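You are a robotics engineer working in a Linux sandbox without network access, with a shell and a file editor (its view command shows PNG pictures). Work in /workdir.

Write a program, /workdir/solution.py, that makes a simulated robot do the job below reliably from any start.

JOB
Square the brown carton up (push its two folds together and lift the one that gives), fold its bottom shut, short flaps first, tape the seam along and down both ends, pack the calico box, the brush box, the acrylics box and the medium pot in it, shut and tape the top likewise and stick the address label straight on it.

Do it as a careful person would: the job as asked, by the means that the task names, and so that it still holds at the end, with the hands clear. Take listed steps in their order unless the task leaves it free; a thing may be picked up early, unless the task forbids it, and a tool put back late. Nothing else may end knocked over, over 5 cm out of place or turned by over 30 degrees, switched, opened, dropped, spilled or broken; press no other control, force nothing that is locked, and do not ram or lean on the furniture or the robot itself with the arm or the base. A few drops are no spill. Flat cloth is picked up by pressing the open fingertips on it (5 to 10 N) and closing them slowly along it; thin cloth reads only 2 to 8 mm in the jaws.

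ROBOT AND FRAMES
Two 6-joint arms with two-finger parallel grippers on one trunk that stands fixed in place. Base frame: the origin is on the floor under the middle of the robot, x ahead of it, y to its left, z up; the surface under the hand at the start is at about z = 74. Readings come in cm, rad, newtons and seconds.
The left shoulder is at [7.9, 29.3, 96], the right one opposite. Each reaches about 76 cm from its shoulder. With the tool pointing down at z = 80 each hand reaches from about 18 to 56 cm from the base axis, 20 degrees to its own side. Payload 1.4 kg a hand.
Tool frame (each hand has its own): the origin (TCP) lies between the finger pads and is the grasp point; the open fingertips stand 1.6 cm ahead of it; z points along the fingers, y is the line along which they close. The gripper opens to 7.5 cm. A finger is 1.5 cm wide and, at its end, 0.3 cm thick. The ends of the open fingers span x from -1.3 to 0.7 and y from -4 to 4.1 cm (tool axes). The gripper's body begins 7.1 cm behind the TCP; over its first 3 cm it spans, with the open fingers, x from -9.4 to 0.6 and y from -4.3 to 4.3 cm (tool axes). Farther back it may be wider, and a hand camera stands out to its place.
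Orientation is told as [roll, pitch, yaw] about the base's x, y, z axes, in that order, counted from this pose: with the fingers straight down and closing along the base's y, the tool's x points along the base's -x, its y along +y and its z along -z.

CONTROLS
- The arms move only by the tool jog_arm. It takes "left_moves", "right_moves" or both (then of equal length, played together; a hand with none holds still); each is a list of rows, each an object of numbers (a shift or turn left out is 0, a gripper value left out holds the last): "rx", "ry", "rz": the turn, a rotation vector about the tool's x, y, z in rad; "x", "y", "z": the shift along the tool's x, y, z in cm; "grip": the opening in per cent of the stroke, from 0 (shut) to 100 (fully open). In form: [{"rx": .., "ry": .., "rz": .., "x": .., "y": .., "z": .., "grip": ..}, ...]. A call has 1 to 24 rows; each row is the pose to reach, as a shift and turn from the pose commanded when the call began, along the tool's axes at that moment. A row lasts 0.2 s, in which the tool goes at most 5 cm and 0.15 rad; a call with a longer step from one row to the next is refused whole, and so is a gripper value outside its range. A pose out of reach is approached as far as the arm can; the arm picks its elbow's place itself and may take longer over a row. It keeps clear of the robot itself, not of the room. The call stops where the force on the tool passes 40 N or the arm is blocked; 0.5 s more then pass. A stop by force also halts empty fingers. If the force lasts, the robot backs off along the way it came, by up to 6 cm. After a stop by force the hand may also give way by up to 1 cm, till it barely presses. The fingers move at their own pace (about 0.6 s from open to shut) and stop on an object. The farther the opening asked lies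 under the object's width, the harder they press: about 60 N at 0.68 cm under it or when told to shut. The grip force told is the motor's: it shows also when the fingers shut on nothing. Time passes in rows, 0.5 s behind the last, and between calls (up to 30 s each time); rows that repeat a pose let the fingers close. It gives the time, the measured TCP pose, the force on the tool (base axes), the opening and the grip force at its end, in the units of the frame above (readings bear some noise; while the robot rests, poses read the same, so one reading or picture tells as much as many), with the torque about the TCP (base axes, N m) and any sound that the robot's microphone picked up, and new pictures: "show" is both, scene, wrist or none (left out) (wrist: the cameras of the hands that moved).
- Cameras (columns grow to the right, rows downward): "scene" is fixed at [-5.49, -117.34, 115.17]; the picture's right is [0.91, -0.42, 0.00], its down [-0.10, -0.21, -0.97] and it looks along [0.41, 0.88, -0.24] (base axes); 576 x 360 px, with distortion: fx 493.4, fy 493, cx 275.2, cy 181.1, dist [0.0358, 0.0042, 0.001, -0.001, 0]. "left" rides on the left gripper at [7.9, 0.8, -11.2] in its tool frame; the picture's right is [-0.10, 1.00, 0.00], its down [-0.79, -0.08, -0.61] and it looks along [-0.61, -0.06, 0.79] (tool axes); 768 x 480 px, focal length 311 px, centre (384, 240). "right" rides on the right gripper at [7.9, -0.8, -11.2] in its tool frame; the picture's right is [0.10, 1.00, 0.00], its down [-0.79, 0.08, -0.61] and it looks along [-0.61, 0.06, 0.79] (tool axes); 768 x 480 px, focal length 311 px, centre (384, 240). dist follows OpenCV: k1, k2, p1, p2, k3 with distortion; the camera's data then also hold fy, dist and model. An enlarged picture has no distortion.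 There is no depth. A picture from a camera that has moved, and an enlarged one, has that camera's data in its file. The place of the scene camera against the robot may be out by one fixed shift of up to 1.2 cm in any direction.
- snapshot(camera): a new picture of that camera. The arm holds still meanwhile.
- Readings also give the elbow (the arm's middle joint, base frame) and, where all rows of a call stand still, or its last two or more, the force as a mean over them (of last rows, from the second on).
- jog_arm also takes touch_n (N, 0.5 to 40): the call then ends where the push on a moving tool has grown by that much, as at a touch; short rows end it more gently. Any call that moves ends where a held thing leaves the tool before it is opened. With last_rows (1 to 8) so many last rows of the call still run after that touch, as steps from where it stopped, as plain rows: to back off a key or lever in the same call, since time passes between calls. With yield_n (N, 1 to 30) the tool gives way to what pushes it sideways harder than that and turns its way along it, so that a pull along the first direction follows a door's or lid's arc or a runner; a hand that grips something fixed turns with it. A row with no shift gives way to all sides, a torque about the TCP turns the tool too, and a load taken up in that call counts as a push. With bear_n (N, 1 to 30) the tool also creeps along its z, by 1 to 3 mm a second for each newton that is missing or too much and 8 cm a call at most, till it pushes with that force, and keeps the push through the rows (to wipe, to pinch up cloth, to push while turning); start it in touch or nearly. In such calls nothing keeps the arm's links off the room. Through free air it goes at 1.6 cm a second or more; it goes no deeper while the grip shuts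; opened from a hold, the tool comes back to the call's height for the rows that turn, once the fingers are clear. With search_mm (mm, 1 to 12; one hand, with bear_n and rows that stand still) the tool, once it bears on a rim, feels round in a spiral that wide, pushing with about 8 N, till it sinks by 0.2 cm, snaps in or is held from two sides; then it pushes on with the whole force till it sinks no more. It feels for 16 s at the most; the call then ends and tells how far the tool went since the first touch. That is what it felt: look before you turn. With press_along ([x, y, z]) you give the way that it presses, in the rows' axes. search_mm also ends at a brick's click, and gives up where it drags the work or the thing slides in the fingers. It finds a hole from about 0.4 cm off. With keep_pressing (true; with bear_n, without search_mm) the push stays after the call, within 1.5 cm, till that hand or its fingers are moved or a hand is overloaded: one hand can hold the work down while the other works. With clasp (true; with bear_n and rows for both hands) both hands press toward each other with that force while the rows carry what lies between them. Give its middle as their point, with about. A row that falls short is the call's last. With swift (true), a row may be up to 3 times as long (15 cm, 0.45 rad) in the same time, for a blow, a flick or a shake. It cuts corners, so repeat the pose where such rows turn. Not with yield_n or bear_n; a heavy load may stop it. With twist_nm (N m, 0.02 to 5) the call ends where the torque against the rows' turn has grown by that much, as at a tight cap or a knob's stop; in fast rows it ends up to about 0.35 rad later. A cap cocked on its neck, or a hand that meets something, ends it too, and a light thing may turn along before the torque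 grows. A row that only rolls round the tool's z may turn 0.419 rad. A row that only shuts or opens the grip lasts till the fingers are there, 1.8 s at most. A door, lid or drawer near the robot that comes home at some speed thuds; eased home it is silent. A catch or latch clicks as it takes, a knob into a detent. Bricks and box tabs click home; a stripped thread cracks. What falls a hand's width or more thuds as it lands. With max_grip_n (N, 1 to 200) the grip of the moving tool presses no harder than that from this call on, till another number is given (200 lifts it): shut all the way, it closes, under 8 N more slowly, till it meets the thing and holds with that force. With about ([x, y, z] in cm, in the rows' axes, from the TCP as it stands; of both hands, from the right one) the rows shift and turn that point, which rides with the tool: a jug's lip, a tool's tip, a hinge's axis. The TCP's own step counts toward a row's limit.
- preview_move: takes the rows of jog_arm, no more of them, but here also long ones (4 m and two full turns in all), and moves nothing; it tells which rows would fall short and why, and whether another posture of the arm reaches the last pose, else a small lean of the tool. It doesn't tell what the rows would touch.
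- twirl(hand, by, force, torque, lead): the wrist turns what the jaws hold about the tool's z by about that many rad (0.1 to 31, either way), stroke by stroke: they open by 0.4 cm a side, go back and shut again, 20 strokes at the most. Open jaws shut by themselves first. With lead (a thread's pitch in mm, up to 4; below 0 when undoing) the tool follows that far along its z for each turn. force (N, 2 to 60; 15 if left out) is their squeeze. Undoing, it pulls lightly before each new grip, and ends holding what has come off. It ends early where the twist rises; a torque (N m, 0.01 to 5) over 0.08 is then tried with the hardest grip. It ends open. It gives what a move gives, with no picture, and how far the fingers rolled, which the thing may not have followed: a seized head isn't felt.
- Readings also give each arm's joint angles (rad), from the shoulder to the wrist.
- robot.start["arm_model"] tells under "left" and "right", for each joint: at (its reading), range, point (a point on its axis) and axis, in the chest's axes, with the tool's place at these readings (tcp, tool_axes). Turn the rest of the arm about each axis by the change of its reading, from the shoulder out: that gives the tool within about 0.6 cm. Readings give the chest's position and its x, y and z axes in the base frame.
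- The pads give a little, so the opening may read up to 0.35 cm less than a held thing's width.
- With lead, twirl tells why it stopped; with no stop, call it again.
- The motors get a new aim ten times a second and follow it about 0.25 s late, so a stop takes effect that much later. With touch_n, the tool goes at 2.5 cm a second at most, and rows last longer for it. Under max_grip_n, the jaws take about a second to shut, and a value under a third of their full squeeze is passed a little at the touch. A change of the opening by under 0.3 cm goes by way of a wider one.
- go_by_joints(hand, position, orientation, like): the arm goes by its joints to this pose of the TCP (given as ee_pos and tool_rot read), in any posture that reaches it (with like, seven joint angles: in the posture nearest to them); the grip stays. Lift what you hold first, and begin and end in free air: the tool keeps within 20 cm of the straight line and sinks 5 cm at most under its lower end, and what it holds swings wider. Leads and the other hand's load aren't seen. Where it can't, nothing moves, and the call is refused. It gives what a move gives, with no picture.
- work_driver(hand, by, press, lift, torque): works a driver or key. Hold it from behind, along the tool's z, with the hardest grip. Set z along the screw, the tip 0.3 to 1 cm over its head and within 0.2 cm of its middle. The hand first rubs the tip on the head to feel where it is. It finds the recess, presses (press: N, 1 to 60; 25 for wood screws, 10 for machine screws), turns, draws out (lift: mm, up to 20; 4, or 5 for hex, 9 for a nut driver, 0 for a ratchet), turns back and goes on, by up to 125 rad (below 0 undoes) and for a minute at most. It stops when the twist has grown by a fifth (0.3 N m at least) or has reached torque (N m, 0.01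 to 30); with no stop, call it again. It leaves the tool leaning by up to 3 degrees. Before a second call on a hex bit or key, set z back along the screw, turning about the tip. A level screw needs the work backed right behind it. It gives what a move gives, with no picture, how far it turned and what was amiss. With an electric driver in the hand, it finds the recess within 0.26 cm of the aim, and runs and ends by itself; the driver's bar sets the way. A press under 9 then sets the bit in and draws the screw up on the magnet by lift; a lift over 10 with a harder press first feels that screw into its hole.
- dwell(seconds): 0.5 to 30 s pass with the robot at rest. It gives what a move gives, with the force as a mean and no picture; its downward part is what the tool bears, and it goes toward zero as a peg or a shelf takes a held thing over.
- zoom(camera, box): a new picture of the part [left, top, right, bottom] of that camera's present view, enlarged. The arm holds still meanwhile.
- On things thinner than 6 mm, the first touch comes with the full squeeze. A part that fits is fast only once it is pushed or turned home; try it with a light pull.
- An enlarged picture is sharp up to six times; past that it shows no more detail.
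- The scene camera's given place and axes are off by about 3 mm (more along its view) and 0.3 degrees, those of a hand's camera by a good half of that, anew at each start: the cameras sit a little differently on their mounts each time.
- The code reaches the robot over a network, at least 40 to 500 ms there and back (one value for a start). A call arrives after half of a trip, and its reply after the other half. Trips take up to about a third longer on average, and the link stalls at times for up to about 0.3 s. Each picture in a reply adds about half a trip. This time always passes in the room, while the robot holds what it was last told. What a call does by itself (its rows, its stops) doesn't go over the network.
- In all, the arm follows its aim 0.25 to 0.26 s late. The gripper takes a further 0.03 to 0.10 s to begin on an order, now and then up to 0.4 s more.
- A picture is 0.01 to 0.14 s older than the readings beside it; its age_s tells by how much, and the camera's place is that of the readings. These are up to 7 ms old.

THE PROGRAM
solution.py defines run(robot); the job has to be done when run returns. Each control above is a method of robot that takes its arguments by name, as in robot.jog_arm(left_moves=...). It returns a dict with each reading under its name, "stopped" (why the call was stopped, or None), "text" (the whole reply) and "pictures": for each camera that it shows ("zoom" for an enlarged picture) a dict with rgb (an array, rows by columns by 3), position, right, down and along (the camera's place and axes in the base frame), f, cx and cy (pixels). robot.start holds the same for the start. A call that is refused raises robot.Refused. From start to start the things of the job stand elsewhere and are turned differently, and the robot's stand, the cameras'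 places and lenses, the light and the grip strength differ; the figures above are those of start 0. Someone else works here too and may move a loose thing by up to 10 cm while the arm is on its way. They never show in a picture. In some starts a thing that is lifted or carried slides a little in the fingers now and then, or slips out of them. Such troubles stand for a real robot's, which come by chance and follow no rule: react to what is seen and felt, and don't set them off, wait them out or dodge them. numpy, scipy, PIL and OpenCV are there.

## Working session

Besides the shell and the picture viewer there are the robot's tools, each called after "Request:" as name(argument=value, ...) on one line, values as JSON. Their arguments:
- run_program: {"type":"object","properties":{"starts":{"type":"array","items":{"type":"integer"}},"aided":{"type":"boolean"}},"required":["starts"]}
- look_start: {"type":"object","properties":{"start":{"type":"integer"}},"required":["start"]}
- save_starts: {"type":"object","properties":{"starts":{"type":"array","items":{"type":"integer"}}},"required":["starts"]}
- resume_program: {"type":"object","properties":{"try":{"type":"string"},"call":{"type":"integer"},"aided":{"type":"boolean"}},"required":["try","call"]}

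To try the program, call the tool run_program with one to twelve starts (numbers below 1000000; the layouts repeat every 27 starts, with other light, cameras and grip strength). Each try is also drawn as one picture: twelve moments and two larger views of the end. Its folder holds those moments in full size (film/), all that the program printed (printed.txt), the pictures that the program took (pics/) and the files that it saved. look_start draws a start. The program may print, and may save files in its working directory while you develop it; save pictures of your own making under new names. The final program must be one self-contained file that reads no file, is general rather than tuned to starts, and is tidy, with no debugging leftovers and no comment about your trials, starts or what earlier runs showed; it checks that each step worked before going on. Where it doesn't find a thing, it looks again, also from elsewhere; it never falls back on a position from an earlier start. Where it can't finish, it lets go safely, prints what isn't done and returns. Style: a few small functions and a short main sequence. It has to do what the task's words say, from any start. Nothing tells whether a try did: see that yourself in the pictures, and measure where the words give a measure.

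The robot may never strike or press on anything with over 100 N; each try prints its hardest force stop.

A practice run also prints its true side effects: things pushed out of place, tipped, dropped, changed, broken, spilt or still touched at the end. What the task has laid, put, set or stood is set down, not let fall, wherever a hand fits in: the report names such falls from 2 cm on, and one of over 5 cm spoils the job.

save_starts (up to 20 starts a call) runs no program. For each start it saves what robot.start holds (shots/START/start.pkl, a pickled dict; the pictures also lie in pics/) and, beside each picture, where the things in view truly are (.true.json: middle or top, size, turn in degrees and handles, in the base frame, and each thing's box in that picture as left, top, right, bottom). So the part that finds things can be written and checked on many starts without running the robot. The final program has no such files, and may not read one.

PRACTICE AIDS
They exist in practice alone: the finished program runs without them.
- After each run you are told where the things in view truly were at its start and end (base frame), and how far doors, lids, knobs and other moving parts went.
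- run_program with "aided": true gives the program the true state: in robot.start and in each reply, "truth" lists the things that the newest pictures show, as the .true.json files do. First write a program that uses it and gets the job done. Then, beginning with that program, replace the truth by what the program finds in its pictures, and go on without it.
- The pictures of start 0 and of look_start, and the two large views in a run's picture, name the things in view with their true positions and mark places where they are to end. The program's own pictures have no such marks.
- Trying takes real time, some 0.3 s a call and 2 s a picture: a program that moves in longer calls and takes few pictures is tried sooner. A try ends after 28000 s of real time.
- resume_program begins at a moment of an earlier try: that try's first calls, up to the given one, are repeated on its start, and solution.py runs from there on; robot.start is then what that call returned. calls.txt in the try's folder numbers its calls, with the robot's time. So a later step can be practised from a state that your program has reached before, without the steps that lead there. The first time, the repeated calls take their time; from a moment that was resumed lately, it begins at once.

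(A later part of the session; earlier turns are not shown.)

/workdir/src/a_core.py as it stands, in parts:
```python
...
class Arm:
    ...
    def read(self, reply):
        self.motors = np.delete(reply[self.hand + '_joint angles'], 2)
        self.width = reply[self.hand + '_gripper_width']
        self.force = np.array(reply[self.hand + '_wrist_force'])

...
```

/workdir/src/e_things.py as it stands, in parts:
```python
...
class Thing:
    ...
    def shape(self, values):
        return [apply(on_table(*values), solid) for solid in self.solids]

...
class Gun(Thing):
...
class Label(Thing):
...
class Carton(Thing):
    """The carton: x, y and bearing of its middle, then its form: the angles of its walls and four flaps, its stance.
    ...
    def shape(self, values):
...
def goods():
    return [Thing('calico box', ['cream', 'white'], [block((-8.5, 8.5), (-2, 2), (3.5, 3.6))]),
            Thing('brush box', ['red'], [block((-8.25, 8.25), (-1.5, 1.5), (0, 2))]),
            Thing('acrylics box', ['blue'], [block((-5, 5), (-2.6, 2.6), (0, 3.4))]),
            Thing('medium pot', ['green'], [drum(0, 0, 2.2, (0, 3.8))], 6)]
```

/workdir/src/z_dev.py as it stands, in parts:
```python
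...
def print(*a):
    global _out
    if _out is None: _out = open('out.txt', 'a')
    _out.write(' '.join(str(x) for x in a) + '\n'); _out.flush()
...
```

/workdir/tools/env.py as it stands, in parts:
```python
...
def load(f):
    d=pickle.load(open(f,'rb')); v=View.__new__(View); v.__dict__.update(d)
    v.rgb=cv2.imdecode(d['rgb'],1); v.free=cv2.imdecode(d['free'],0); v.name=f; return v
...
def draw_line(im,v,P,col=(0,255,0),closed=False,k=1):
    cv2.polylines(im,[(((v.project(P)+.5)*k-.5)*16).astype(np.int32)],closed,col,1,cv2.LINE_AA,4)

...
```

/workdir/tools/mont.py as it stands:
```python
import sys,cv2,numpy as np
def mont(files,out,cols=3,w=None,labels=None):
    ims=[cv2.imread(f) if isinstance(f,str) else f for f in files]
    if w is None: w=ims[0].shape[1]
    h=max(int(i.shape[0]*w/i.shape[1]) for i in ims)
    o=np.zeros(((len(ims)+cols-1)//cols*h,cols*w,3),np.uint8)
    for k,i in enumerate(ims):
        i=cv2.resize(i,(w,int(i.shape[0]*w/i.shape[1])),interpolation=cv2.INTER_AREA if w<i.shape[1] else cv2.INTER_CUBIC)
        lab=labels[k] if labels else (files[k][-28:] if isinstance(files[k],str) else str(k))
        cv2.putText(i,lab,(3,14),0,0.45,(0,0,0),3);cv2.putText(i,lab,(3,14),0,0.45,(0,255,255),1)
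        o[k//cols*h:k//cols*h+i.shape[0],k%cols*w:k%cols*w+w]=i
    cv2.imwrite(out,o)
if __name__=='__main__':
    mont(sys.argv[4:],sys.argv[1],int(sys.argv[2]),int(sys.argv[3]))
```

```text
truly, at the start (base frame, cm): brown carton middle [47.9, -12.0, 74.2], turned -74.0 degrees; calico box middle [39.8, 4.5, 75.8], turned 20.0 degrees; brown carton inside top [43.8, -13.2, 81.8], turned -74.0 degrees; brush box middle [38.9, 25.7, 75.0], turned -47.0 degrees; acrylics box middle [34.2, 15.8, 75.7], turned 18.0 degrees; medium pot middle [27.4, 26.7, 75.9], turned 160.0 degrees; address label middle [53.3, 22.9, 81.5], turned -71.0 degrees; brown carton left bottom flap middle [39.0, -10.9, 74.8], turned to 0.0 degrees (shut 90.0, open 0.0); brown carton front bottom flap middle [39.6, -14.4, 74.2], turned to 0.0 degrees (shut 90.0, open 0.0); brown carton left wall middle [46.9, -8.7, 74.8], turned to 2.0 degrees (shut 90.0, open 0.0); label feeder middle [56.9, 24.1, 77.7], turned -71.0 degrees; brown carton back bottom flap middle [43.7, -28.8, 75.1], turned to 0.0 degrees (shut 90.0, open 0.0); brown carton right bottom flap middle [45.1, -32.1, 74.4], turned to -0.0 degrees (shut 90.0, open 0.0); brown carton left top flap middle [54.8, -6.4, 74.8], turned to 0.0 degrees (shut 90.0, open 0.0); brown carton back wall middle [52.0, -26.4, 75.1], turned to 178.0 degrees (shut 90.0, open 0.0); brown carton front top flap middle [56.2, -9.7, 74.2], turned to 0.0 degrees (shut 90.0, open 0.0)
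truly, at the end (base frame, cm): brown carton middle [52.8, -10.8, 79.0], turned -39.0 degrees; address label middle [49.5, -12.0, 84.0], turned -129.0 degrees; red tape gun middle [58.4, -48.2, 76.9], turned 52.0 degrees; brown carton right top flap middle [53.6, -21.1, 83.4], turned to 90.0 degrees (shut 90.0, open 0.0); brown carton back wall middle [42.7, -22.4, 79.0], turned to 88.0 degrees (shut 90.0, open 0.0); brown carton back top flap middle [45.1, -19.4, 83.8], turned to 90.0 degrees (shut 90.0, open 0.0); brown carton right wall middle [56.5, -23.6, 79.0], turned to 92.0 degrees (shut 90.0, open 0.0); brown carton back bottom flap middle [45.1, -19.4, 74.2], turned to 90.0 degrees (shut 90.0, open 0.0); brown carton front top flap middle [50.4, -13.8, 83.8], turned to 90.3 degrees (shut 90.0, open 0.0); brown carton left top flap middle [41.9, -12.1, 83.4], turned to 90.0 degrees (shut 90.0, open 0.0); brown carton left wall middle [39.1, -9.6, 79.0], turned to 92.0 degrees (shut 90.0, open 0.0)
truly, parts that move: brown carton left bottom flap turns from 90 (shut) to 0 (open) degrees: 0 at the start, 0 to 113.1 on the way, 89.7 at the end; brown carton front bottom flap turns from 90 (shut) to 0 (open) degrees: 0 at the start, 0 to 90.3 on the way, 90 at the end; brown carton left wall turns from 90 (shut) to 0 (open) degrees: 2 at the start, 2 to 135 on the way, 92 at the end; brown carton back bottom flap turns from 90 (shut) to 0 (open) degrees: 0 at the start, -1.3 to 90.3 on the way, 90 at the end; brown carton right bottom flap turns from 90 (shut) to 0 (open) degrees: -0 at the start, -0 to 121.5 on the way, 89.7 at the end; brown carton left top flap turns from 90 (shut) to 0 (open) degrees: 0 at the start, -1.5 to 109.5 on the way, 90 at the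 end; brown carton back wall turns from 90 (shut) to 0 (open) degrees: 178 at the start, 45 to 178 on the way, 88 at the end; brown carton front top flap turns from 90 (shut) to 0 (open) degrees: 0 at the start, -1.2 to 90.3 on the way, 90.3 at the end

start 58: the program ran to its end; ended at 445 s after 156 calls; force stops 0; side effects: none; picture: runs/110_start58/film.png
truly, at the start (base frame, cm): calico box middle [42.9, -4.7, 75.8], turned 13.0 degrees; brown carton inside top [47.6, -22.2, 81.8], turned -84.0 degrees; brush box middle [41.3, 4.4, 75.0], turned 34.0 degrees; acrylics box middle [39.2, 19.9, 75.7], turned 48.0 degrees; medium pot middle [54.2, 11.6, 75.9], turned -47.0 degrees; address label middle [61.1, 2.8, 81.5], turned -57.0 degrees; used flat brush middle [25.1, 47.0, 84.6], turned -45.0 degrees; used round brush middle [24.1, 46.7, 84.1], turned -45.0 degrees; used filbert brush middle [25.2, 48.2, 83.6], turned -45.0 degrees; brown brush pot middle [23.3, 48.8, 80.2], turned -45.0 degrees; brown carton left bottom flap middle [43.2, -19.2, 74.8], turned to 0.0 degrees (shut 90.0, open 0.0); brown carton front bottom flap middle [43.2, -22.7, 74.2], turned to 0.0 degrees (shut 90.0, open 0.0); brown carton left wall middle [51.4, -18.3, 74.8], turned to 2.0 degrees (shut 90.0, open 0.0); brown carton back bottom flap middle [44.9, -37.6, 75.1], turned to 0.0 degrees (shut 90.0, open 0.0); brown carton right bottom flap middle [45.7, -41.1, 74.4], turned to -0.0 degrees (shut 90.0, open 0.0); brown carton left top flap middle [59.6, -17.4, 74.8], turned to 0.0 degrees (shut 90.0, open 0.0)
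truly, at the end (base frame, cm): brown carton middle [40.2, -20.6, 86.4], turned -40.0 degrees; calico box middle [29.6, 13.2, 75.8], turned 88.0 degrees; brown carton inside top [45.1, -14.7, 90.6], turned -40.0 degrees; brush box middle [41.3, 4.4, 75.0], turned 34.0 degrees; acrylics box middle [39.2, 19.9, 75.7], turned 48.0 degrees; address label middle [61.1, 2.8, 81.5], turned -57.0 degrees; red tape gun middle [69.0, -60.7, 76.9], turned -9.0 degrees; used round brush middle [24.3, 46.8, 84.0], turned -51.0 degrees; used flat brush middle [25.2, 46.9, 84.5], turned -54.0 degrees; used filbert brush middle [25.5, 48.0, 83.5], turned -55.0 degrees; brown carton right top flap middle [53.9, -22.2, 78.2], turned to 0.1 degrees (shut 90.0, open 0.0); brown carton right wall middle [53.9, -22.2, 86.4], turned to 87.6 degrees (shut 90.0, open 0.0); brown carton right bottom flap middle [53.9, -22.2, 94.6], turned to 0.0 degrees (shut 90.0, open 0.0); carton leaflet middle [85.6, -22.7, 87.3], turned -74.0 degrees
truly, parts that move: brown carton left bottom flap turns from 90 (shut) to 0 (open) degrees: 0 at the start, -4.6 to 0 on the way, -0.6 at the end; brown carton front bottom flap turns from 90 (shut) to 0 (open) degrees: 0 at the start, -0.1 to 0.2 on the way, 0 at the end; brown carton left wall turns from 90 (shut) to 0 (open) degrees: 2 at the start, 2 to 135 on the way, 87.6 at the end; brown carton back bottom flap turns from 90 (shut) to 0 (open) degrees: 0 at the start, 0 to 0 on the way, 0 at the end; brown carton right bottom flap turns from 90 (shut) to 0 (open) degrees: -0 at the start, -0 to 0.1 on the way, 0 at the end; brown carton left top flap turns from 90 (shut) to 0 (open) degrees: 0 at the start, 0 to 0 on the way, 0 at the end; brown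 carton front top flap turns from 90 (shut) to 0 (open) degrees: 0 at the start, 0 to 0.2 on the way, 0.2 at the end; brown carton back wall turns from 90 (shut) to 0 (open) degrees: 178 at the start, 45 to 178 on the way, 92.4 at the end

start 61: the program ran to its end; ended at 241 s after 103 calls; force stops 0; side effects: none; picture: runs/110_start61/film.png
truly, at the start (base frame, cm): brown carton middle [50.8, -22.6, 74.2], turned -79.0 degrees; calico box middle [43.7, -3.3, 75.8], turned 31.0 degrees; brown carton inside top [46.6, -23.4, 81.8], turned -79.0 degrees; brush box middle [35.1, 4.4, 75.0], turned 37.0 degrees; acrylics box middle [34.3, 23.1, 75.7], turned -121.0 degrees; medium pot middle [54.6, 20.7, 75.9], turned -112.0 degrees; address label middle [59.9, 8.4, 81.5], turned -77.0 degrees; used flat brush middle [21.6, 50.6, 84.6], turned -45.0 degrees; used round brush middle [20.6, 50.2, 84.1], turned -45.0 degrees; used filbert brush middle [21.7, 51.8, 83.6], turned -45.0 degrees; brown brush pot middle [19.8, 52.3, 80.2], turned -45.0 degrees; brown carton left bottom flap middle [42.0, -20.7, 74.8], turned to 0.0 degrees (shut 90.0, open 0.0); brown carton front bottom flap middle [42.3, -24.2, 74.2], turned to 0.0 degrees (shut 90.0, open 0.0); brown carton left wall middle [50.1, -19.1, 74.8], turned to 2.0 degrees (shut 90.0, open 0.0); brown carton back bottom flap middle [45.2, -38.9, 75.1], turned to 0.0 degrees (shut 90.0, open 0.0); brown carton right bottom flap middle [46.3, -42.3, 74.4], turned to -0.0 degrees (shut 90.0, open 0.0)
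truly, at the end (base frame, cm): brown carton middle [50.8, -22.6, 74.2], turned -79.0 degrees; calico box middle [43.7, -3.3, 75.8], turned 31.0 degrees; brown carton inside top [46.6, -23.4, 81.8], turned -79.0 degrees; brush box middle [35.1, 4.4, 75.0], turned 37.0 degrees; acrylics box middle [34.3, 23.1, 75.7], turned -121.0 degrees; medium pot middle [54.6, 20.7, 75.9], turned -112.0 degrees; address label middle [59.9, 8.4, 81.5], turned -77.0 degrees; brown carton left wall middle [50.1, -19.1, 74.8], turned to 2.0 degrees (shut 90.0, open 0.0); brown carton left bottom flap middle [42.0, -20.7, 74.8], turned to 0.0 degrees (shut 90.0, open 0.0); brown carton left top flap middle [58.2, -17.5, 74.8], turned to 0.0 degrees (shut 90.0, open 0.0); brown carton front bottom flap middle [42.3, -24.2, 74.2], turned to 0.0 degrees (shut 90.0, open 0.0); brown carton front top flap middle [59.2, -20.9, 74.2], turned to 0.0 degrees (shut 90.0, open 0.0); label feeder middle [63.6, 9.2, 77.7], turned -77.0 degrees; brown carton back bottom flap middle [45.2, -38.9, 75.1], turned to 0.0 degrees (shut 90.0, open 0.0); brown carton back wall middle [53.7, -37.3, 75.1], turned to 178.0 degrees (shut 90.0, open 0.0); brown carton right bottom flap middle [46.3, -42.3, 74.4], turned to -0.0 degrees (shut 90.0, open 0.0)
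truly, parts that move: brown carton left bottom flap turns from 90 (shut) to 0 (open) degrees: 0 at the start, 0 to 0 on the way, 0 at the end; brown carton front bottom flap turns from 90 (shut) to 0 (open) degrees: 0 at the start, 0 to 0 on the way, 0 at the end; brown carton left wall turns from 90 (shut) to 0 (open) degrees: 2 at the start, 2 to 2 on the way, 2 at the end; brown carton back bottom flap turns from 90 (shut) to 0 (open) degrees: 0 at the start, 0 to 0 on the way, 0 at the end; brown carton right bottom flap turns from 90 (shut) to 0 (open) degrees: -0 at the start, -0 to -0 on the way, -0 at the end; brown carton left top flap turns from 90 (shut) to 0 (open) degrees: 0 at the start, 0 to 0 on the way, 0 at the end; brown carton front top flap turns from 90 (shut) to 0 (open) degrees: 0 at the start, 0 to 0 on the way, 0 at the end; brown carton back wall turns from 90 (shut) to 0 (open) degrees: 178 at the start, 178 to 178 on the way, 178 at the end

start 63: the program ran to its end; ended at 970 s after 383 calls; force stops 0; side effects: kit calico is still touched; picture: runs/110_start63/film.png
truly, at the start (base frame, cm): brown carton middle [53.7, -18.7, 74.2], turned -81.0 degrees; calico box middle [45.6, 1.4, 75.8], turned 11.0 degrees; brown carton inside top [49.6, -19.3, 81.8], turned -81.0 degrees; brush box middle [38.0, 6.0, 75.0], turned 41.0 degrees; acrylics box middle [32.2, 22.7, 75.7], turned 101.0 degrees; medium pot middle [51.5, 18.0, 75.9], turned 67.0 degrees; address label middle [59.9, 12.6, 81.5], turned -102.0 degrees; brown carton left bottom flap middle [45.0, -16.5, 74.8], turned to 0.0 degrees (shut 90.0, open 0.0); brown carton front bottom flap middle [45.2, -20.1, 74.2], turned to 0.0 degrees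 (shut 90.0, open 0.0); brown carton left wall middle [53.2, -15.2, 74.8], turned to 2.0 degrees (shut 90.0, open 0.0); brown carton back bottom flap middle [47.7, -34.8, 75.1], turned to 0.0 degrees (shut 90.0, open 0.0); label feeder middle [63.6, 11.9, 77.7], turned -102.0 degrees; brown carton left top flap middle [61.3, -13.9, 74.8], turned to 0.0 degrees (shut 90.0, open 0.0); brown carton right bottom flap middle [48.6, -38.3, 74.4], turned to -0.0 degrees (shut 90.0, open 0.0); brown carton front top flap middle [62.3, -17.3, 74.2], turned to 0.0 degrees (shut 90.0, open 0.0); brown carton back wall middle [56.2, -33.4, 75.1], turned to 178.0 degrees (shut 90.0, open 0.0)
truly, at the end (base frame, cm): brown carton middle [46.1, -17.5, 74.2], turned -42.0 degrees; calico box middle [48.0, -15.6, 95.2], turned -43.0 degrees; brown carton inside top [43.3, -20.7, 81.8], turned -42.0 degrees; brush box middle [38.0, 6.0, 75.0], turned 41.0 degrees; acrylics box middle [32.2, 22.7, 75.7], turned 101.0 degrees; address label middle [59.9, 12.6, 81.5], turned -102.0 degrees; brown carton back wall middle [46.0, -17.5, 89.5], turned to 89.8 degrees (shut 90.0, open 0.0); brown carton back top flap middle [51.8, -11.1, 89.5], turned to 0.5 degrees (shut 90.0, open 0.0); brown carton back bottom flap middle [42.8, -21.1, 85.7], turned to 90.1 degrees (shut 90.0, open 0.0); brown carton right bottom flap middle [48.6, -25.7, 81.8], turned to 89.8 degrees (shut 90.0, open 0.0); brown carton right wall middle [54.4, -25.0, 81.9], turned to 90.2 degrees (shut 90.0, open 0.0); brown carton right top flap middle [59.9, -18.8, 81.9], turned to 0.0 degrees (shut 90.0, open 0.0); brown carton left bottom flap middle [37.6, -15.9, 81.9], turned to 89.8 degrees (shut 90.0, open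 0.0); brown carton front bottom flap middle [42.9, -21.1, 78.0], turned to 90.1 degrees (shut 90.0, open 0.0); brown carton left wall middle [37.8, -10.0, 81.9], turned to 90.2 degrees (shut 90.0, open 0.0); brown carton left top flap middle [43.3, -4.0, 81.9], turned to 1.4 degrees (shut 90.0, open 0.0)
truly, parts that move: brown carton left bottom flap turns from 90 (shut) to 0 (open) degrees: 0 at the start, -7.6 to 110.1 on the way, 89.8 at the end; brown carton front bottom flap turns from 90 (shut) to 0 (open) degrees: 0 at the start, -0.9 to 90.3 on the way, 90.1 at the end; brown carton left wall turns from 90 (shut) to 0 (open) degrees: 2 at the start, 2 to 135 on the way, 90.2 at the end; brown carton back bottom flap turns from 90 (shut) to 0 (open) degrees: 0 at the start, -1.5 to 90.3 on the way, 90.1 at the end; brown carton left top flap turns from 90 (shut) to 0 (open) degrees: 0 at the start, 0 to 1.5 on the way, 1.4 at the end; brown carton right bottom flap turns from 90 (shut) to 0 (open) degrees: -0 at the start, -0 to 120.3 on the way, 89.8 at the end; brown carton front top flap turns from 90 (shut) to 0 (open) degrees: 0 at the start, 0 to 3.1 on the way, 0.4 at the end; brown carton back wall turns from 90 (shut) to 0 (open) degrees: 178 at the start, 45 to 178 on the way, 89.8 at the end

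start 65: the program ran to its end; ended at 728 s after 255 calls; force stops 0; side effects: kit carton front bottom is still touched; kit carton back bottom is still touched; picture: runs/110_start65/film.png
truly, at the start (base frame, cm): brown carton middle [50.7, -22.5, 74.2], turned -79.0 degrees; calico box middle [44.0, 0.2, 75.8], turned 7.0 degrees; brown carton inside top [46.6, -23.3, 81.8], turned -79.0 degrees; brush box middle [36.0, -4.7, 75.0], turned -5.0 degrees; acrylics box middle [30.9, 10.3, 75.7], turned 40.0 degrees; medium pot middle [29.9, 20.7, 75.9], turned -139.0 degrees; address label middle [52.4, 11.5, 81.5], turned -50.0 degrees; brown carton left bottom flap middle [42.0, -20.6, 74.8], turned to 0.0 degrees (shut 90.0, open 0.0); brown carton front bottom flap middle [42.3, -24.2, 74.2], turned to 0.0 degrees (shut 90.0, open 0.0); brown carton left wall middle [50.1, -19.1, 74.8], turned to 2.0 degrees (shut 90.0, open 0.0); label feeder middle [55.3, 14.0, 77.7], turned -50.0 degrees; brown carton back bottom flap middle [45.1, -38.9, 75.1], turned to 0.0 degrees (shut 90.0, open 0.0); brown carton right bottom flap middle [46.2, -42.2, 74.4], turned to -0.0 degrees (shut 90.0, open 0.0); brown carton back wall middle [53.6, -37.2, 75.1], turned to 178.0 degrees (shut 90.0, open 0.0); brown carton left top flap middle [58.2, -17.5, 74.8], turned to 0.0 degrees (shut 90.0, open 0.0); brown carton front top flap middle [59.2, -20.9, 74.2], turned to 0.0 degrees (shut 90.0, open 0.0)
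truly, at the end (base frame, cm): brown carton middle [42.6, -20.2, 86.4], turned -39.0 degrees; calico box middle [44.3, 20.5, 75.8], turned 38.0 degrees; brown carton inside top [47.4, -14.2, 90.6], turned -39.0 degrees; brush box middle [36.8, 28.5, 75.0], turned 11.0 degrees; acrylics box middle [30.9, 10.3, 75.7], turned 40.0 degrees; medium pot middle [29.9, 20.7, 75.9], turned -139.0 degrees; address label middle [52.4, 11.5, 81.5], turned -50.0 degrees; brown carton front bottom flap middle [45.0, -17.2, 91.2], turned to 90.3 degrees (shut 90.0, open 0.0); brown carton back bottom flap middle [49.6, -11.0, 91.3], turned to 87.9 degrees (shut 90.0, open 0.0); brown carton right bottom flap middle [53.0, -18.8, 90.8], turned to 90.0 degrees (shut 90.0, open 0.0); brown carton left bottom flap middle [41.6, -9.4, 90.8], turned to 90.0 degrees (shut 90.0, open 0.0); brown carton back wall middle [52.0, -8.0, 86.4], turned to 88.8 degrees (shut 90.0, open 0.0); red tape gun middle [58.9, -50.0, 76.9], turned 48.0 degrees; brown carton right wall middle [56.0, -21.1, 86.4], turned to 91.2 degrees (shut 90.0, open 0.0); brown carton left wall middle [38.6, -7.1, 86.4], turned to 91.2 degrees (shut 90.0, open 0.0); brown carton front top flap middle [42.7, -20.1, 77.8], turned to 2.1 degrees (shut 90.0, open 0.0)
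truly, parts that move: brown carton left bottom flap turns from 90 (shut) to 0 (open) degrees: 0 at the start, 0 to 105.9 on the way, 90 at the end; brown carton front bottom flap turns from 90 (shut) to 0 (open) degrees: 0 at the start, -1.5 to 90.3 on the way, 90.3 at the end; brown carton left wall turns from 90 (shut) to 0 (open) degrees: 2 at the start, 2 to 135 on the way, 91.2 at the end; brown carton back bottom flap turns from 90 (shut) to 0 (open) degrees: 0 at the start, -1.3 to 87.9 on the way, 87.9 at the end; brown carton right bottom flap turns from 90 (shut) to 0 (open) degrees: -0 at the start, -0 to 111.1 on the way, 90 at the end; brown carton back wall turns from 90 (shut) to 0 (open) degrees: 178 at the start, 45 to 178 on the way, 88.8 at the end; brown carton left top flap turns from 90 (shut) to 0 (open) degrees: 0 at the start, 0 to 0 on the way, 0 at the end; brown carton front top flap turns from 90 (shut) to 0 (open) degrees: 0 at the start, -1.6 to 2.5 on the way, 2.1 at the end

start 67: the program ran to its end; ended at 1355 s after 594 calls; force stops 0; side effects: none; picture: runs/110_start67/film.png
truly, at the start (base frame, cm): brown carton middle [49.5, -22.4, 74.2], turned -78.0 degrees; calico box middle [43.4, -2.2, 75.8], turned 30.0 degrees; brown carton inside top [45.4, -23.3, 81.8], turned -78.0 degrees; brush box middle [39.3, 4.8, 75.0], turned 29.0 degrees; acrylics box middle [28.0, 14.3, 75.7], turned 6.0 degrees; medium pot middle [35.9, 23.1, 75.9], turned -129.0 degrees; address label middle [58.7, 9.2, 81.5], turned -65.0 degrees; brown carton left bottom flap middle [40.7, -20.6, 74.8], turned to 0.0 degrees (shut 90.0, open 0.0); brown carton front bottom flap middle [41.1, -24.2, 74.2], turned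 to 0.0 degrees (shut 90.0, open 0.0); brown carton left wall middle [48.8, -19.0, 74.8], turned to 2.0 degrees (shut 90.0, open 0.0); brown carton back bottom flap middle [44.1, -38.8, 75.1], turned to 0.0 degrees (shut 90.0, open 0.0); brown carton left top flap middle [56.9, -17.3, 74.8], turned to 0.0 degrees (shut 90.0, open 0.0); brown carton right bottom flap middle [45.1, -42.2, 74.4], turned to -0.0 degrees (shut 90.0, open 0.0); brown carton back wall middle [52.5, -37.1, 75.1], turned to 178.0 degrees (shut 90.0, open 0.0); brown carton front top flap middle [58.0, -20.7, 74.2], turned to 0.0 degrees (shut 90.0, open 0.0); brown carton right wall middle [53.2, -40.6, 74.4], turned to 2.0 degrees (shut 90.0, open 0.0)
truly, at the end (base frame, cm): brown carton middle [53.4, -10.2, 79.0], turned -42.0 degrees; address label middle [49.8, -11.6, 84.0], turned -131.0 degrees; brown brush pot middle [19.8, 52.3, 80.2], turned -45.0 degrees; brown carton back top flap middle [45.4, -18.5, 83.8], turned to 90.0 degrees (shut 90.0, open 0.0); brown carton back wall middle [42.8, -21.4, 79.0], turned to 88.7 degrees (shut 90.0, open 0.0); brown carton right top flap middle [53.6, -20.7, 83.4], turned to 90.0 degrees (shut 90.0, open 0.0); brown carton front top flap middle [50.8, -13.0, 83.8], turned to 90.3 degrees (shut 90.0, open 0.0); brown carton right wall middle [56.4, -23.3, 79.0], turned to 91.3 degrees (shut 90.0, open 0.0); brown carton left wall middle [39.8, -8.3, 79.0], turned to 91.3 degrees (shut 90.0, open 0.0)
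truly, parts that move: brown carton left bottom flap turns from 90 (shut) to 0 (open) degrees: 0 at the start, 0 to 111.5 on the way, 89.7 at the end; brown carton front bottom flap turns from 90 (shut) to 0 (open) degrees: 0 at the start, 0 to 90.3 on the way, 90 at the end; brown carton left wall turns from 90 (shut) to 0 (open) degrees: 2 at the start, 2 to 135 on the way, 91.3 at the end; brown carton back bottom flap turns from 90 (shut) to 0 (open) degrees: 0 at the start, 0 to 90.3 on the way, 90 at the end; brown carton left top flap turns from 90 (shut) to 0 (open) degrees: 0 at the start, 0 to 110.2 on the way, 90 at the end; brown carton right bottom flap turns from 90 (shut) to 0 (open) degrees: -0 at the start, -0 to 113.4 on the way, 89.7 at the end; brown carton back wall turns from 90 (shut) to 0 (open) degrees: 178 at the start, 45 to 178 on the way, 88.7 at the end; brown carton front top flap turns from 90 (shut) to 0 (open) degrees: 0 at the start, -1.3 to 90.3 on the way, 90.3 at the end

start 68: the program ran to its end; ended at 936 s after 385 calls; force stops 0; side effects: none; picture: runs/110_start68/film.png
truly, at the start (base frame, cm): brown carton middle [49.8, -10.3, 74.2], turned -69.0 degrees; calico box middle [33.9, 1.6, 75.8], turned 24.0 degrees; brown carton inside top [45.9, -11.8, 81.8], turned -69.0 degrees; brush box middle [37.5, 8.3, 75.0], turned 28.0 degrees; acrylics box middle [30.9, 19.8, 75.7], turned 64.0 degrees; medium pot middle [39.5, 27.0, 75.9], turned 97.0 degrees; address label middle [53.5, 16.1, 81.5], turned -94.0 degrees; used flat brush middle [18.0, 54.1, 84.6], turned -45.0 degrees; used round brush middle [17.0, 53.8, 84.1], turned -45.0 degrees; used filbert brush middle [18.1, 55.3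, 83.6], turned -45.0 degrees; brown carton left bottom flap middle [40.9, -10.0, 74.8], turned to 0.0 degrees (shut 90.0, open 0.0); brown carton front bottom flap middle [41.8, -13.4, 74.2], turned to 0.0 degrees (shut 90.0, open 0.0); brown brush pot middle [16.2, 55.9, 80.2], turned -45.0 degrees; brown carton left wall middle [48.6, -7.0, 74.8], turned to 2.0 degrees (shut 90.0, open 0.0); brown carton back bottom flap middle [47.1, -27.4, 75.1], turned to 0.0 degrees (shut 90.0, open 0.0); brown carton left top flap middle [56.3, -4.1, 74.8], turned to 0.0 degrees (shut 90.0, open 0.0)
truly, at the end (base frame, cm): brown carton middle [52.6, -10.6, 79.0], turned -42.0 degrees; calico box middle [23.6, 9.4, 75.8], turned 99.0 degrees; brush box middle [37.5, 8.3, 75.0], turned 27.0 degrees; acrylics box middle [30.9, 19.8, 75.7], turned 64.0 degrees; medium pot middle [39.5, 27.0, 75.9], turned 97.0 degrees; address label middle [53.5, 16.1, 81.5], turned -94.0 degrees; brown carton left wall middle [39.2, -8.8, 79.0], turned to 89.6 degrees (shut 90.0, open 0.0); brown carton left top flap middle [39.2, -8.8, 87.2], turned to 0.0 degrees (shut 90.0, open 0.0); label feeder middle [57.2, 15.8, 77.7], turned -94.0 degrees; brown carton front top flap middle [52.5, -10.7, 87.6], turned to 1.4 degrees (shut 90.0, open 0.0); brown carton back bottom flap middle [44.9, -19.2, 74.2], turned to 90.1 degrees (shut 90.0, open 0.0); brown brush pot middle [16.2, 55.9, 80.2], turned -45.0 degrees; brown carton back wall middle [42.3, -22.0, 79.0], turned to 90.4 degrees (shut 90.0, open 0.0); brown carton back top flap middle [42.3, -22.0, 87.6], turned to 0.8 degrees (shut 90.0, open 0.0)
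truly, parts that move: brown carton left bottom flap turns from 90 (shut) to 0 (open) degrees: 0 at the start, 0 to 111.7 on the way, 89.8 at the end; brown carton front bottom flap turns from 90 (shut) to 0 (open) degrees: 0 at the start, -0.5 to 90.3 on the way, 90.2 at the end; brown carton left wall turns from 90 (shut) to 0 (open) degrees: 2 at the start, 2 to 135 on the way, 89.6 at the end; brown carton back bottom flap turns from 90 (shut) to 0 (open) degrees: 0 at the start, 0 to 90.3 on the way, 90.1 at the end; brown carton left top flap turns from 90 (shut) to 0 (open) degrees: 0 at the start, 0 to 0 on the way, 0 at the end; brown carton back wall turns from 90 (shut) to 0 (open) degrees: 178 at the start, 45 to 178 on the way, 90.4 at the end; brown carton front top flap turns from 90 (shut) to 0 (open) degrees: 0 at the start, -0.1 to 6.9 on the way, 1.4 at the end; brown carton right bottom flap turns from 90 (shut) to 0 (open) degrees: -0 at the start, -0 to 115.9 on the way, 89.9 at the end

start 74: the program ran to its end; ended at 1403 s after 624 calls; force stops 0; side effects: none; picture: runs/110_start74/film.png
truly, at the start (base frame, cm): calico box middle [43.7, -6.7, 75.8], turned 16.0 degrees; brown carton inside top [47.4, -23.8, 81.8], turned -74.0 degrees; brush box middle [41.8, 0.1, 75.0], turned 16.0 degrees; acrylics box middle [35.9, 6.2, 75.7], turned 16.0 degrees; medium pot middle [43.7, 17.7, 75.9], turned -92.0 degrees; address label middle [59.6, 4.1, 81.5], turned -74.0 degrees; used flat brush middle [25.1, 47.0, 84.6], turned -45.0 degrees; used round brush middle [24.1, 46.7, 84.1], turned -45.0 degrees; used filbert brush middle [25.2, 48.2, 83.6], turned -45.0 degrees; brown brush pot middle [23.3, 48.8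, 80.2], turned -45.0 degrees; brown carton left bottom flap middle [42.5, -21.6, 74.8], turned to 0.0 degrees (shut 90.0, open 0.0); brown carton front bottom flap middle [43.1, -25.0, 74.2], turned to 0.0 degrees (shut 90.0, open 0.0); brown carton left wall middle [50.4, -19.3, 74.8], turned to 2.0 degrees (shut 90.0, open 0.0); brown carton back bottom flap middle [47.2, -39.5, 75.1], turned to 0.0 degrees (shut 90.0, open 0.0); brown carton right bottom flap middle [48.6, -42.7, 74.4], turned to -0.0 degrees (shut 90.0, open 0.0); brown carton back wall middle [55.5, -37.1, 75.1], turned to 178.0 degrees (shut 90.0, open 0.0)
truly, at the end (base frame, cm): brown carton middle [53.6, -10.4, 79.0], turned -39.0 degrees; address label middle [50.1, -12.1, 84.0], turned -128.0 degrees; used round brush middle [24.4, 47.0, 83.9], turned -45.0 degrees; used flat brush middle [25.3, 47.3, 84.5], turned -48.0 degrees; used filbert brush middle [25.6, 48.4, 83.7], turned -43.0 degrees; brown brush pot middle [23.5, 48.8, 80.2], turned -47.0 degrees; brown carton back top flap middle [46.3, -19.3, 83.8], turned to 89.9 degrees (shut 90.0, open 0.0); brown carton back wall middle [43.9, -22.3, 79.0], turned to 89.5 degrees (shut 90.0, open 0.0); brown carton left top flap middle [43.0, -11.7, 83.4], turned to 89.7 degrees (shut 90.0, open 0.0); brown carton right top flap middle [54.5, -20.9, 83.4], turned to 89.7 degrees (shut 90.0, open 0.0); brown carton back bottom flap middle [46.3, -19.3, 74.2], turned to 90.0 degrees (shut 90.0, open 0.0); brown carton front top flap middle [51.2, -13.3, 83.8], turned to 89.9 degrees (shut 90.0, open 0.0); brown carton left wall middle [40.0, -9.3, 79.0], turned to 90.5 degrees (shut 90.0, open 0.0); brown carton right wall middle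 [57.5, -23.3, 79.0], turned to 90.5 degrees (shut 90.0, open 0.0)
truly, parts that move: brown carton left bottom flap turns from 90 (shut) to 0 (open) degrees: 0 at the start, 0 to 109.5 on the way, 89.7 at the end; brown carton front bottom flap turns from 90 (shut) to 0 (open) degrees: 0 at the start, 0 to 90.3 on the way, 90 at the end; brown carton left wall turns from 90 (shut) to 0 (open) degrees: 2 at the start, 2 to 135 on the way, 90.5 at the end; brown carton back bottom flap turns from 90 (shut) to 0 (open) degrees: 0 at the start, 0 to 90.3 on the way, 90 at the end; brown carton right bottom flap turns from 90 (shut) to 0 (open) degrees: -0 at the start, -0 to 117.9 on the way, 89.7 at the end; brown carton back wall turns from 90 (shut) to 0 (open) degrees: 178 at the start, 45 to 178 on the way, 89.5 at the end; brown carton left top flap turns from 90 (shut) to 0 (open) degrees: 0 at the start, 0 to 109 on the way, 89.7 at the end; brown carton front top flap turns from 90 (shut) to 0 (open) degrees: 0 at the start, -1.5 to 89.9 on the way, 89.9 at the end

start 75: the program ran to its end; ended at 451 s after 157 calls; force stops 0; side effects: none; picture: runs/110_start75/film.png
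truly, at the start (base frame, cm): brown carton middle [55.7, -25.7, 74.2], turned -101.0 degrees; calico box middle [48.5, -4.5, 75.8], turned 14.0 degrees; brown carton inside top [51.6, -24.9, 81.8], turned -101.0 degrees; brush box middle [38.9, -0.8, 75.0], turned 51.0 degrees; acrylics box middle [40.0, 19.8, 75.7], turned 151.0 degrees; medium pot middle [49.1, 13.1, 75.9], turned 107.0 degrees; address label middle [58.5, 6.9, 81.5], turned -76.0 degrees; used flat brush middle [25.1, 47.0, 84.6], turned -45.0 degrees; used round brush middle [24.1, 46.7, 84.1], turned -45.0 degrees; used filbert brush middle [25.2, 48.2, 83.6], turned -45.0 degrees; brown brush pot middle [23.3, 48.8, 80.2], turned -45.0 degrees; brown carton front bottom flap middle [47.2, -24.0, 74.2], turned to 0.0 degrees (shut 90.0, open 0.0); brown carton left bottom flap middle [48.3, -20.6, 74.8], turned to 0.0 degrees (shut 90.0, open 0.0); brown carton back bottom flap middle [44.3, -38.7, 75.1], turned to 0.0 degrees (shut 90.0, open 0.0); brown carton right bottom flap middle [44.0, -42.2, 74.4], turned to -0.0 degrees (shut 90.0, open 0.0); brown carton left wall middle [56.4, -22.2, 74.8], turned to 2.0 degrees (shut 90.0, open 0.0)
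truly, at the end (base frame, cm): brown carton middle [40.5, -20.7, 86.4], turned -44.0 degrees; calico box middle [27.8, 14.2, 75.8], turned 89.0 degrees; brown carton inside top [45.8, -15.2, 90.6], turned -44.0 degrees; brush box middle [51.3, 21.6, 75.0], turned -23.0 degrees; acrylics box middle [40.0, 19.8, 75.7], turned 151.0 degrees; address label middle [58.5, 6.9, 81.5], turned -76.0 degrees; red tape gun middle [67.0, -60.3, 76.9], turned 14.0 degrees; used round brush middle [24.1, 46.7, 84.1], turned -45.0 degrees; used flat brush middle [25.0, 47.1, 84.5], turned -48.0 degrees; used filbert brush middle [25.2, 48.2, 83.6], turned -45.0 degrees; brown brush pot middle [23.3, 48.8, 80.2], turned -45.0 degrees; brown carton right wall middle [53.4, -22.5, 86.4], turned to 94.6 degrees (shut 90.0, open 0.0); brown carton right top flap middle [53.4, -22.5, 78.2], turned to 0.0 degrees (shut 90.0, open 0.0); brown carton right bottom flap middle [53.4, -22.5, 94.6], turned to 0.0 degrees (shut 90.0, open 0.0)
truly, parts that move: brown carton front bottom flap turns from 90 (shut) to 0 (open) degrees: 0 at the start, 0 to 0.1 on the way, 0 at the end; brown carton left bottom flap turns from 90 (shut) to 0 (open) degrees: 0 at the start, -2.7 to 1.9 on the way, 1.5 at the end; brown carton back bottom flap turns from 90 (shut) to 0 (open) degrees: 0 at the start, 0 to 0 on the way, 0 at the end; brown carton right bottom flap turns from 90 (shut) to 0 (open) degrees: -0 at the start, -0 to -0 on the way, 0 at the end; brown carton left wall turns from 90 (shut) to 0 (open) degrees: 2 at the start, 2 to 135 on the way, 94.6 at the end; brown carton left top flap turns from 90 (shut) to 0 (open) degrees: 0 at the start, 0 to 0 on the way, 0 at the end; brown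 carton front top flap turns from 90 (shut) to 0 (open) degrees: 0 at the start, 0 to 0.3 on the way, 0.3 at the end; brown carton back wall turns from 90 (shut) to 0 (open) degrees: 178 at the start, 45 to 178 on the way, 85.4 at the end
```

```bash
cd /workdir && ./ms 110 110 | grep -v "^EXC Abort" | awk '{k=$0; gsub(/[-0-9.]/,"",k); if(k~/^##/){delete s}; if(s[k]++<2||k~/^tape/) print}'
```

```text
## runs/110_start10
   [58] !! stopped in row 9 (left hand): the force on the tool passed its limit at 40 N
Mishap: stopped in row 9 (left hand): the force on the tool passed its limit at 40 N (the readings are from af
   at [58] square_up>slide_flat>touch_folds>move
   [79] !! stopped in row 4 (left hand): the force on the tool passed its limit at 40 N
Mishap: stopped in row 4 (left hand): the force on the tool passed its limit at 40 N (the readings are from af
   at [79] square_up>push_folds>touch_folds>move
tape 58,57,55,55,55,56,56,57,58,58,62,71,10,10,6,60,60,54
strip True 17,8,7,8,9,10,12,16,10
tape 1,1,2,1,1,1,2,2,1,1,1,54,17,14,14,2,3,32
Mishap: the tape does not cover the seam and both ends.
   at [518] close_carton
tape 59,60,57,58,55,55,56,55,57,56,56,59,37,14,13,35,33,36
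[595] find stuck  FAILED s0.09 50.4,-13.3,-39.2  err -10.0,-18.1,-59.2 
label False -1.5,4.0 0.0
Mishap: the fingers do not shut on the label.
   at [603] stick_label>peel_label
[614] find stuck  FAILED s0.11 50.1,-13.5,-39.5  err -10.3,-18.3,-60.5 
label False -1.5,4.0 0.0
label True -1.4,3.0 1.0
Mishap: the tape gun is not back in its place.
   at [667] put_gun_back
end 668 calls 1805 s real 1819 cpu 114
## runs/110_start24
Mishap: the calico box is no longer where it was.
   at [30] make_room>set_aside>carry>take
tape 53,52,52,50,50,50,50,52,53,53,52,62,12,12,12,54,50,48
strip False 2,1,1,2,2,2,2,3,3
strip False 11,5,1,3,2,3,3,3,3
Mishap: the carton does not stand as it should.
   at [329] stand_carton
Mishap: the calico box is no longer where it was.
   at [365] pack_goods>pack>take
   at [391] pack_goods>pack>take
end 417 calls 1078 s real 1149 cpu 90
## runs/110_start33
tape 53,53,51,50,50,49,50,48,47,50,56,53,16,15,15,73,69,70
   [388] !! heard: thud
Mishap: the medium pot is not in the fingers.
   at [388] pack_goods>pack>lower_in>swing>send>_check>check_load
[398] find medium FAILED s0.00 48.3,-10.5,-0.3  err 0.6,-14.3,-2.3 
[400] find medium FAILED s0.60 48.3,-10.5,-0.3  err 0.6,-14.3,-2.3 
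   [505] !! right joint 6 at its end (1 is at the shoulder); short by 0.9 cm
tape 52,52,51,49,48,47,51,51,51,52,52,52,23,23,24,52,46,44
[522] find stuck  FAILED s0.00 49.2,-12.6,-41.0  err -8.9,-28.6,-77.0 
label False -1.5,4.0 0.0
[524] find addres FAILED s0.21 57.8,15.7,36.3  err -.3,-.3,.3 
[526] find addres FAILED s0.55 57.8,15.7,36.3  err -.3,-.3,.3 
Mishap: the address label is not to be found.
   at [528] stick_label>peel_label>locate
[538] find stuck  FAILED s0.00 49.2,-12.6,-41.1  err -8.9,-28.6,-77.1 
label False -1.5,4.0 0.0
label True -1.5,3.7 -1.2
end 593 calls 1416 s real 1532 cpu 95
## runs/110_start43
   [169] !! left meet the other arm; short by 0.4 cm
tape 56,55,53,53,53,51,48,48,48,52,61,62,9,10,7,67,64,64
tape 48,48,48,45,45,46,48,49,50,50,50,51,22,21,23,43,43,38
[469] find stuck  FAILED s0.00 49.3,-12.6,-38.4  err -4.0,-35.5,-57.4 
label False -1.5,4.0 0.0
label True -1.7,4.5 -0.4
Mishap: the tape gun is no longer where it was.
   at [506] put_gun_back>carry>take
Mishap: the tape gun is not back in its place.
   at [516] put_gun_back
Mishap: the tape gun is not back in its place.
   at [526] put_gun_back
end 547 calls 1294 s real 1457 cpu 107
## runs/110_start58
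Mishap: the tape gun is no longer where it was.
   at [88] close_carton>ready_gun>carry>take
[104] find tape g FAILED s0.33 71.1,-60.8,-7.7  err 2.1,-.1,1.3 
Mishap: the tape gun is no longer where it was.
   at [104] close_carton>ready_gun>carry>take
[121] find tape g FAILED s0.27 71.0,-61.2,-8.7  err 2.0,-.5,.3 
end 156 calls 444 s real 532 cpu 68
## runs/110_start61
Mishap: the calico box is no longer where it was.
   at [30] make_room>set_aside>carry>take
Mishap: the calico box is no longer where it was.
   at [48] make_room>set_aside>carry>take
end 103 calls 240 s real 329 cpu 50
## runs/110_start63
Mishap: the calico box is no longer where it was.
   at [25] make_room>set_aside>carry>take
   [54] !! stopped in row 11 (left hand): blocked
   [68] !! left meet the robot's body; short by 0.5 cm
   (+11)
Mishap: out of reach, approached as far as the arm can: row 2 (row 2: the arm would meet the robot's body; sho
   at [101] square_up>set_walls>visit>travel>swing
   [179] !! stopped in row 10 (left hand): blocked
Mishap: stopped in row 10 (left hand): the arm was blocked; the commanded pose is now the measured one.
   at [179] close_carton>crease_right_flap>crease_long_flap>move
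Mishap: stopped in row 10 (left hand): the arm was blocked; the commanded pose is now the measured one.
   at [195] close_carton>crease_right_flap>crease_long_flap>move
tape 57,57,58,57,57,54,53,51,52,53,68,68,13,13,13,61,64,62
[378] find carton FAILED s0.45 47.6,-15.2,-41.0,90.6 9,-1,3,-3 err 1.5,2.3,1.1,.4 90 F 0 ? ? 0
[380] find carton FAILED s0.51 47.6,-15.2,-41.0,90.6 9,-1,3,-3 err 1.5,2.3,1.1,.4 90 F 0 ? ? 0
Mishap: the carton is not to be found.
   at [382] pack_goods>pack>lower_in>locate
end 383 calls 968 s real 1061 cpu 91
## runs/110_start65
Mishap: the calico box is no longer where it was.
   at [29] make_room>set_aside>carry>take
Mishap: the calico box is no longer where it was.
   at [45] make_room>set_aside>carry>take
Mishap: the tape gun is not in the fingers.
   at [254] close_carton>run_tape>move>send>_check>check_load
end 255 calls 727 s real 802 cpu 82
## runs/110_start67
tape 53,55,53,52,52,51,52,54,53,61,45,42,11,12,11,49,45,47
[245] find medium FAILED s0.59 35.8,23.1,-0.0  err -.1,0,3.0 
Mishap: the calico box is no longer where it was.
   at [274] pack_goods>pack>bring_near>carry>take
tape 55,55,54,53,52,51,52,54,51,52,54,50,17,15,17,31,30,30
[543] find stuck  FAILED s0.00 49.3,-11.8,-41.0  err -9.4,-21.0,-66.0 
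label False -1.5,4.0 0.0
label True -1.7,4.0 0.8
end 594 calls 1355 s real 1431 cpu 91
## runs/110_start68
tape 57,58,57,56,56,54,54,53,53,55,69,56,12,12,12,40,38,35
strip True 24,10,14,12,13,14,17,24,6
   [233] !! right meet the robot's body; short by 0.4 cm
   (+3)
Mishap: the calico box is no longer where it was.
   at [243] pack_goods>pack>take
   [274] !! right meet the robot's body; short by 2.5 cm
   (+6)
Mishap: the calico box is no longer where it was.
   at [288] pack_goods>pack>take
   [354] !! stopped (right hand): blocked (hand on the robot's body)
end 385 calls 934 s real 992 cpu 84
## runs/110_start74
tape 58,58,59,55,52,50,49,47,47,47,46,51,16,12,12,61,57,54
Mishap: the calico box is no longer where it was.
   at [299] pack_goods>pack>bring_near>carry>take
   [474] !! left meet the robot's body; short by 0.3 cm
   (+1)
tape 56,56,55,54,53,50,48,47,44,42,42,40,17,15,14,33,30,27
[561] find stuck  FAILED s0.00 50.1,-12.8,-38.8  err -9.5,-16.9,-54.8 
label False -1.5,4.0 0.0
[563] find addres FAILED s0.53 59.4,4.0,16.1  err -.2,-.1,.1 
[565] find addres FAILED s0.48 59.4,4.0,16.1  err -.2,-.1,.1 
Mishap: the address label is not to be found.
   at [567] stick_label>peel_label>locate
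[577] find stuck  FAILED s0.05 50.1,-12.6,-38.5  err -9.5,-16.7,-54.5 
label False -1.5,4.0 0.0
label True -1.7,4.0 0.7
end 624 calls 1403 s real 1459 cpu 99
## runs/110_start75
[100] find tape g FAILED s0.48 66.7,-60.0,13.0  err -.3,.3,-1.0 
Mishap: the tape gun is no longer where it was.
   at [100] close_carton>ready_gun>carry>take
[113] find tape g FAILED s0.49 66.4,-60.4,12.5  err -.6,-.1,-1.5 
Mishap: the tape gun is no longer where it was.
   at [113] close_carton>ready_gun>carry>take
end 157 calls 450 s real 545 cpu 70
```

```bash
cd /workdir && cp -r src bak/src_110; python3 - <<'P'
import re,glob,collections,numpy as np
D=collections.defaultdict(list)
exec(open('tools/env.py').read())
for d in sorted(glob.glob('runs/110_start*')):
    for m in re.finditer(r'^\[(\d+)\] find (\w+).*? (FAILED)? s([\d.]+) \S+ +err (\S+)',open(d+'/out.txt').read(),re.M):
        if m[2] in('carton','stuck'): continue
        f=glob.glob(f'{d}/v/{int(m[1]):03d}_f{m[2][:3]}.pkl')
        if not f: continue
        v=pickle.load(open(f[0],'rb')); w=v['widths'][v['hand']]; z=v['poses'][v['hand']][2,3]
        e=[float(x) for x in m[5].split(',')]; dist=np.linalg.norm(v['poses'][v['hand']][:3,3]-np.r_[v['info'][1][:2],76])
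        kind='held' if w<3 and m[2]=='tape' else 'low' if w<7.2 else 'mid' if z<88.5 and dist<22 else 'far'
        D[m[2],kind].append((float(m[4]),np.hypot(*e[:2]),f"{d[14:]}/{m[1]}"))
for k,v in sorted(D.items()):
    s=np.array([x[0] for x in v]); e=np.array([x[1] for x in v])
    print(k,len(v),'s',np.percentile(s,[0,10,50]).round(2),'err',np.percentile(e,[50,90,100]).round(1),[f'{x[2]}:{x[0]},{x[1]:.1f}' for x in v if x[0]<.62 or x[1]>1.3][:7])
P
```

```text
('acryli', 'far') 24 s [0.7  0.76 0.9 ] err [0.3 0.4 0.5] []
('acryli', 'low') 7 s [0.85 0.88 0.91] err [0.3 0.9 0.9] []
('acryli', 'mid') 7 s [0.9 0.9 0.9] err [0.4 0.7 0.8] []
('addres', 'far') 13 s [0.21 0.43 0.55] err [0.4 0.4 0.4] ['33/524:0.21,0.4', '33/526:0.55,0.4', '33/528:0.53,0.4', '33/540:0.52,0.4', '74/563:0.53,0.2', '74/565:0.48,0.2', '74/567:0.42,0.2']
('brush', 'far') 38 s [0.8  0.82 0.9 ] err [0.4 0.7 0.8] []
('brush', 'low') 16 s [0.87 0.9  0.91] err [0.3 0.5 0.6] []
('brush', 'mid') 16 s [0.86 0.9  0.91] err [0.3 0.4 0.7] []
('calico', 'far') 68 s [0.87 0.93 0.94] err [0.3 0.6 1.6] ['67/290:0.87,1.6']
('calico', 'low') 40 s [0.47 0.63 0.83] err [1.4 6.2 6.5] ['24/365:0.86,3.8', '24/391:0.9,3.8', '24/416:0.91,3.5', '33/29:0.58,0.1', '33/280:0.92,1.4', '61/30:0.59,6.1', '61/48:0.65,5.3']
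('calico', 'mid') 42 s [0.61 0.71 0.93] err [0.6 0.9 4.8] ['63/25:0.71,4.8', '67/274:0.61,4.4']
('medium', 'far') 29 s [0.   0.6  0.74] err [ 0.4  3.5 14.3] ['33/398:0.0,14.3', '33/400:0.6,14.3', '33/402:0.54,14.3', '67/245:0.59,0.1', '74/267:0.61,0.4']
('medium', 'low') 9 s [0.81 0.82 0.83] err [0.3 0.5 0.6] []
('medium', 'mid') 9 s [0.83 0.83 0.84] err [0.2 0.6 0.7] []
('tape', 'far') 62 s [0.79 0.83 0.88] err [0.4 0.9 1. ] []
('tape', 'held') 15 s [0.49 0.52 0.76] err [0.3 0.7 0.9] ['65/253:0.49,0.2', '74/180:0.52,0.3', '74/503:0.52,0.6']
('tape', 'low') 36 s [0.27 0.32 0.78] err [0.6 2.  3.3] ['10/140:0.47,1.8', '10/651:0.44,0.7', '33/108:0.49,0.7', '33/577:0.45,1.1', '43/69:0.59,1.2', '43/506:0.73,3.3', '58/104:0.33,2.1']
('tape', 'mid') 35 s [0.44 0.56 0.86] err [0.5 1.8 2.1] ['10/137:0.92,1.8', '10/647:0.94,1.6', '58/88:0.67,2.1', '58/101:0.73,2.1', '58/117:0.69,2.1', '58/134:0.71,1.7', '58/151:0.7,1.8']
```

```bash
cd /workdir && cat > tools/ov.py <<'P'
# overlay the fitted thing on saved views: ov.py out cols width pkl...
exec(open('tools/env.py').read())
fs=[]
for i,f in enumerate(sys.argv[4:]):
    f=glob.glob(f)[0]; v=load(f); im=v.rgb[:,:,::-1].copy(); name,val=v.info[:2]
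    th={t.name:t for t in goods()+[Gun(),Label(),Carton()]}[name]
    for s in th.shape(val):
        for h in np.split(s,2): draw_line(im,v,h,closed=True)
    o=f"tmp/o{f.split('start')[1].replace('/v/','_')[:-4]}.png"; cv2.imwrite(o,im); fs.append(o)
os.system(f'python3 tools/mont.py {sys.argv[1]} {sys.argv[2]} {sys.argv[3]} '+' '.join(fs))
P
grep -E "find calico" runs/110_start61/out.txt | head -3; grep -E "find calico" runs/110_start24/out.txt | tail -3; python3 tools/ov.py tmp/a.png 3 480 runs/110_start61/v/02[4-7]_fcal.pkl runs/110_start61/v/030_fcal.pkl runs/110_start24/v/365_fcal.pkl runs/110_start67/v/274_fcal.pkl runs/110_start58/v/101_ftap.pkl runs/110_start58/v/104_ftap.pkl
```

```text
[24] find calico  s0.95 43.5,-3.3,30.1  err -.2,0,-.9 
[26] find calico  s0.74 43.5,-3.7,29.7  err -.2,-.4,-1.3 
[30] find calico  s0.59 38.6,-6.7,30.5  err -5.1,-3.4,-.5 
[410] find calico  s0.94 29.8,18.8,-1.7  err -.3,.2,.3 
[413] find calico  s0.95 29.7,19.2,-1.4  err -.4,.6,.6 
[416] find calico  s0.91 33.6,19.0,-2.6  err 3.5,.4,-.6 
```

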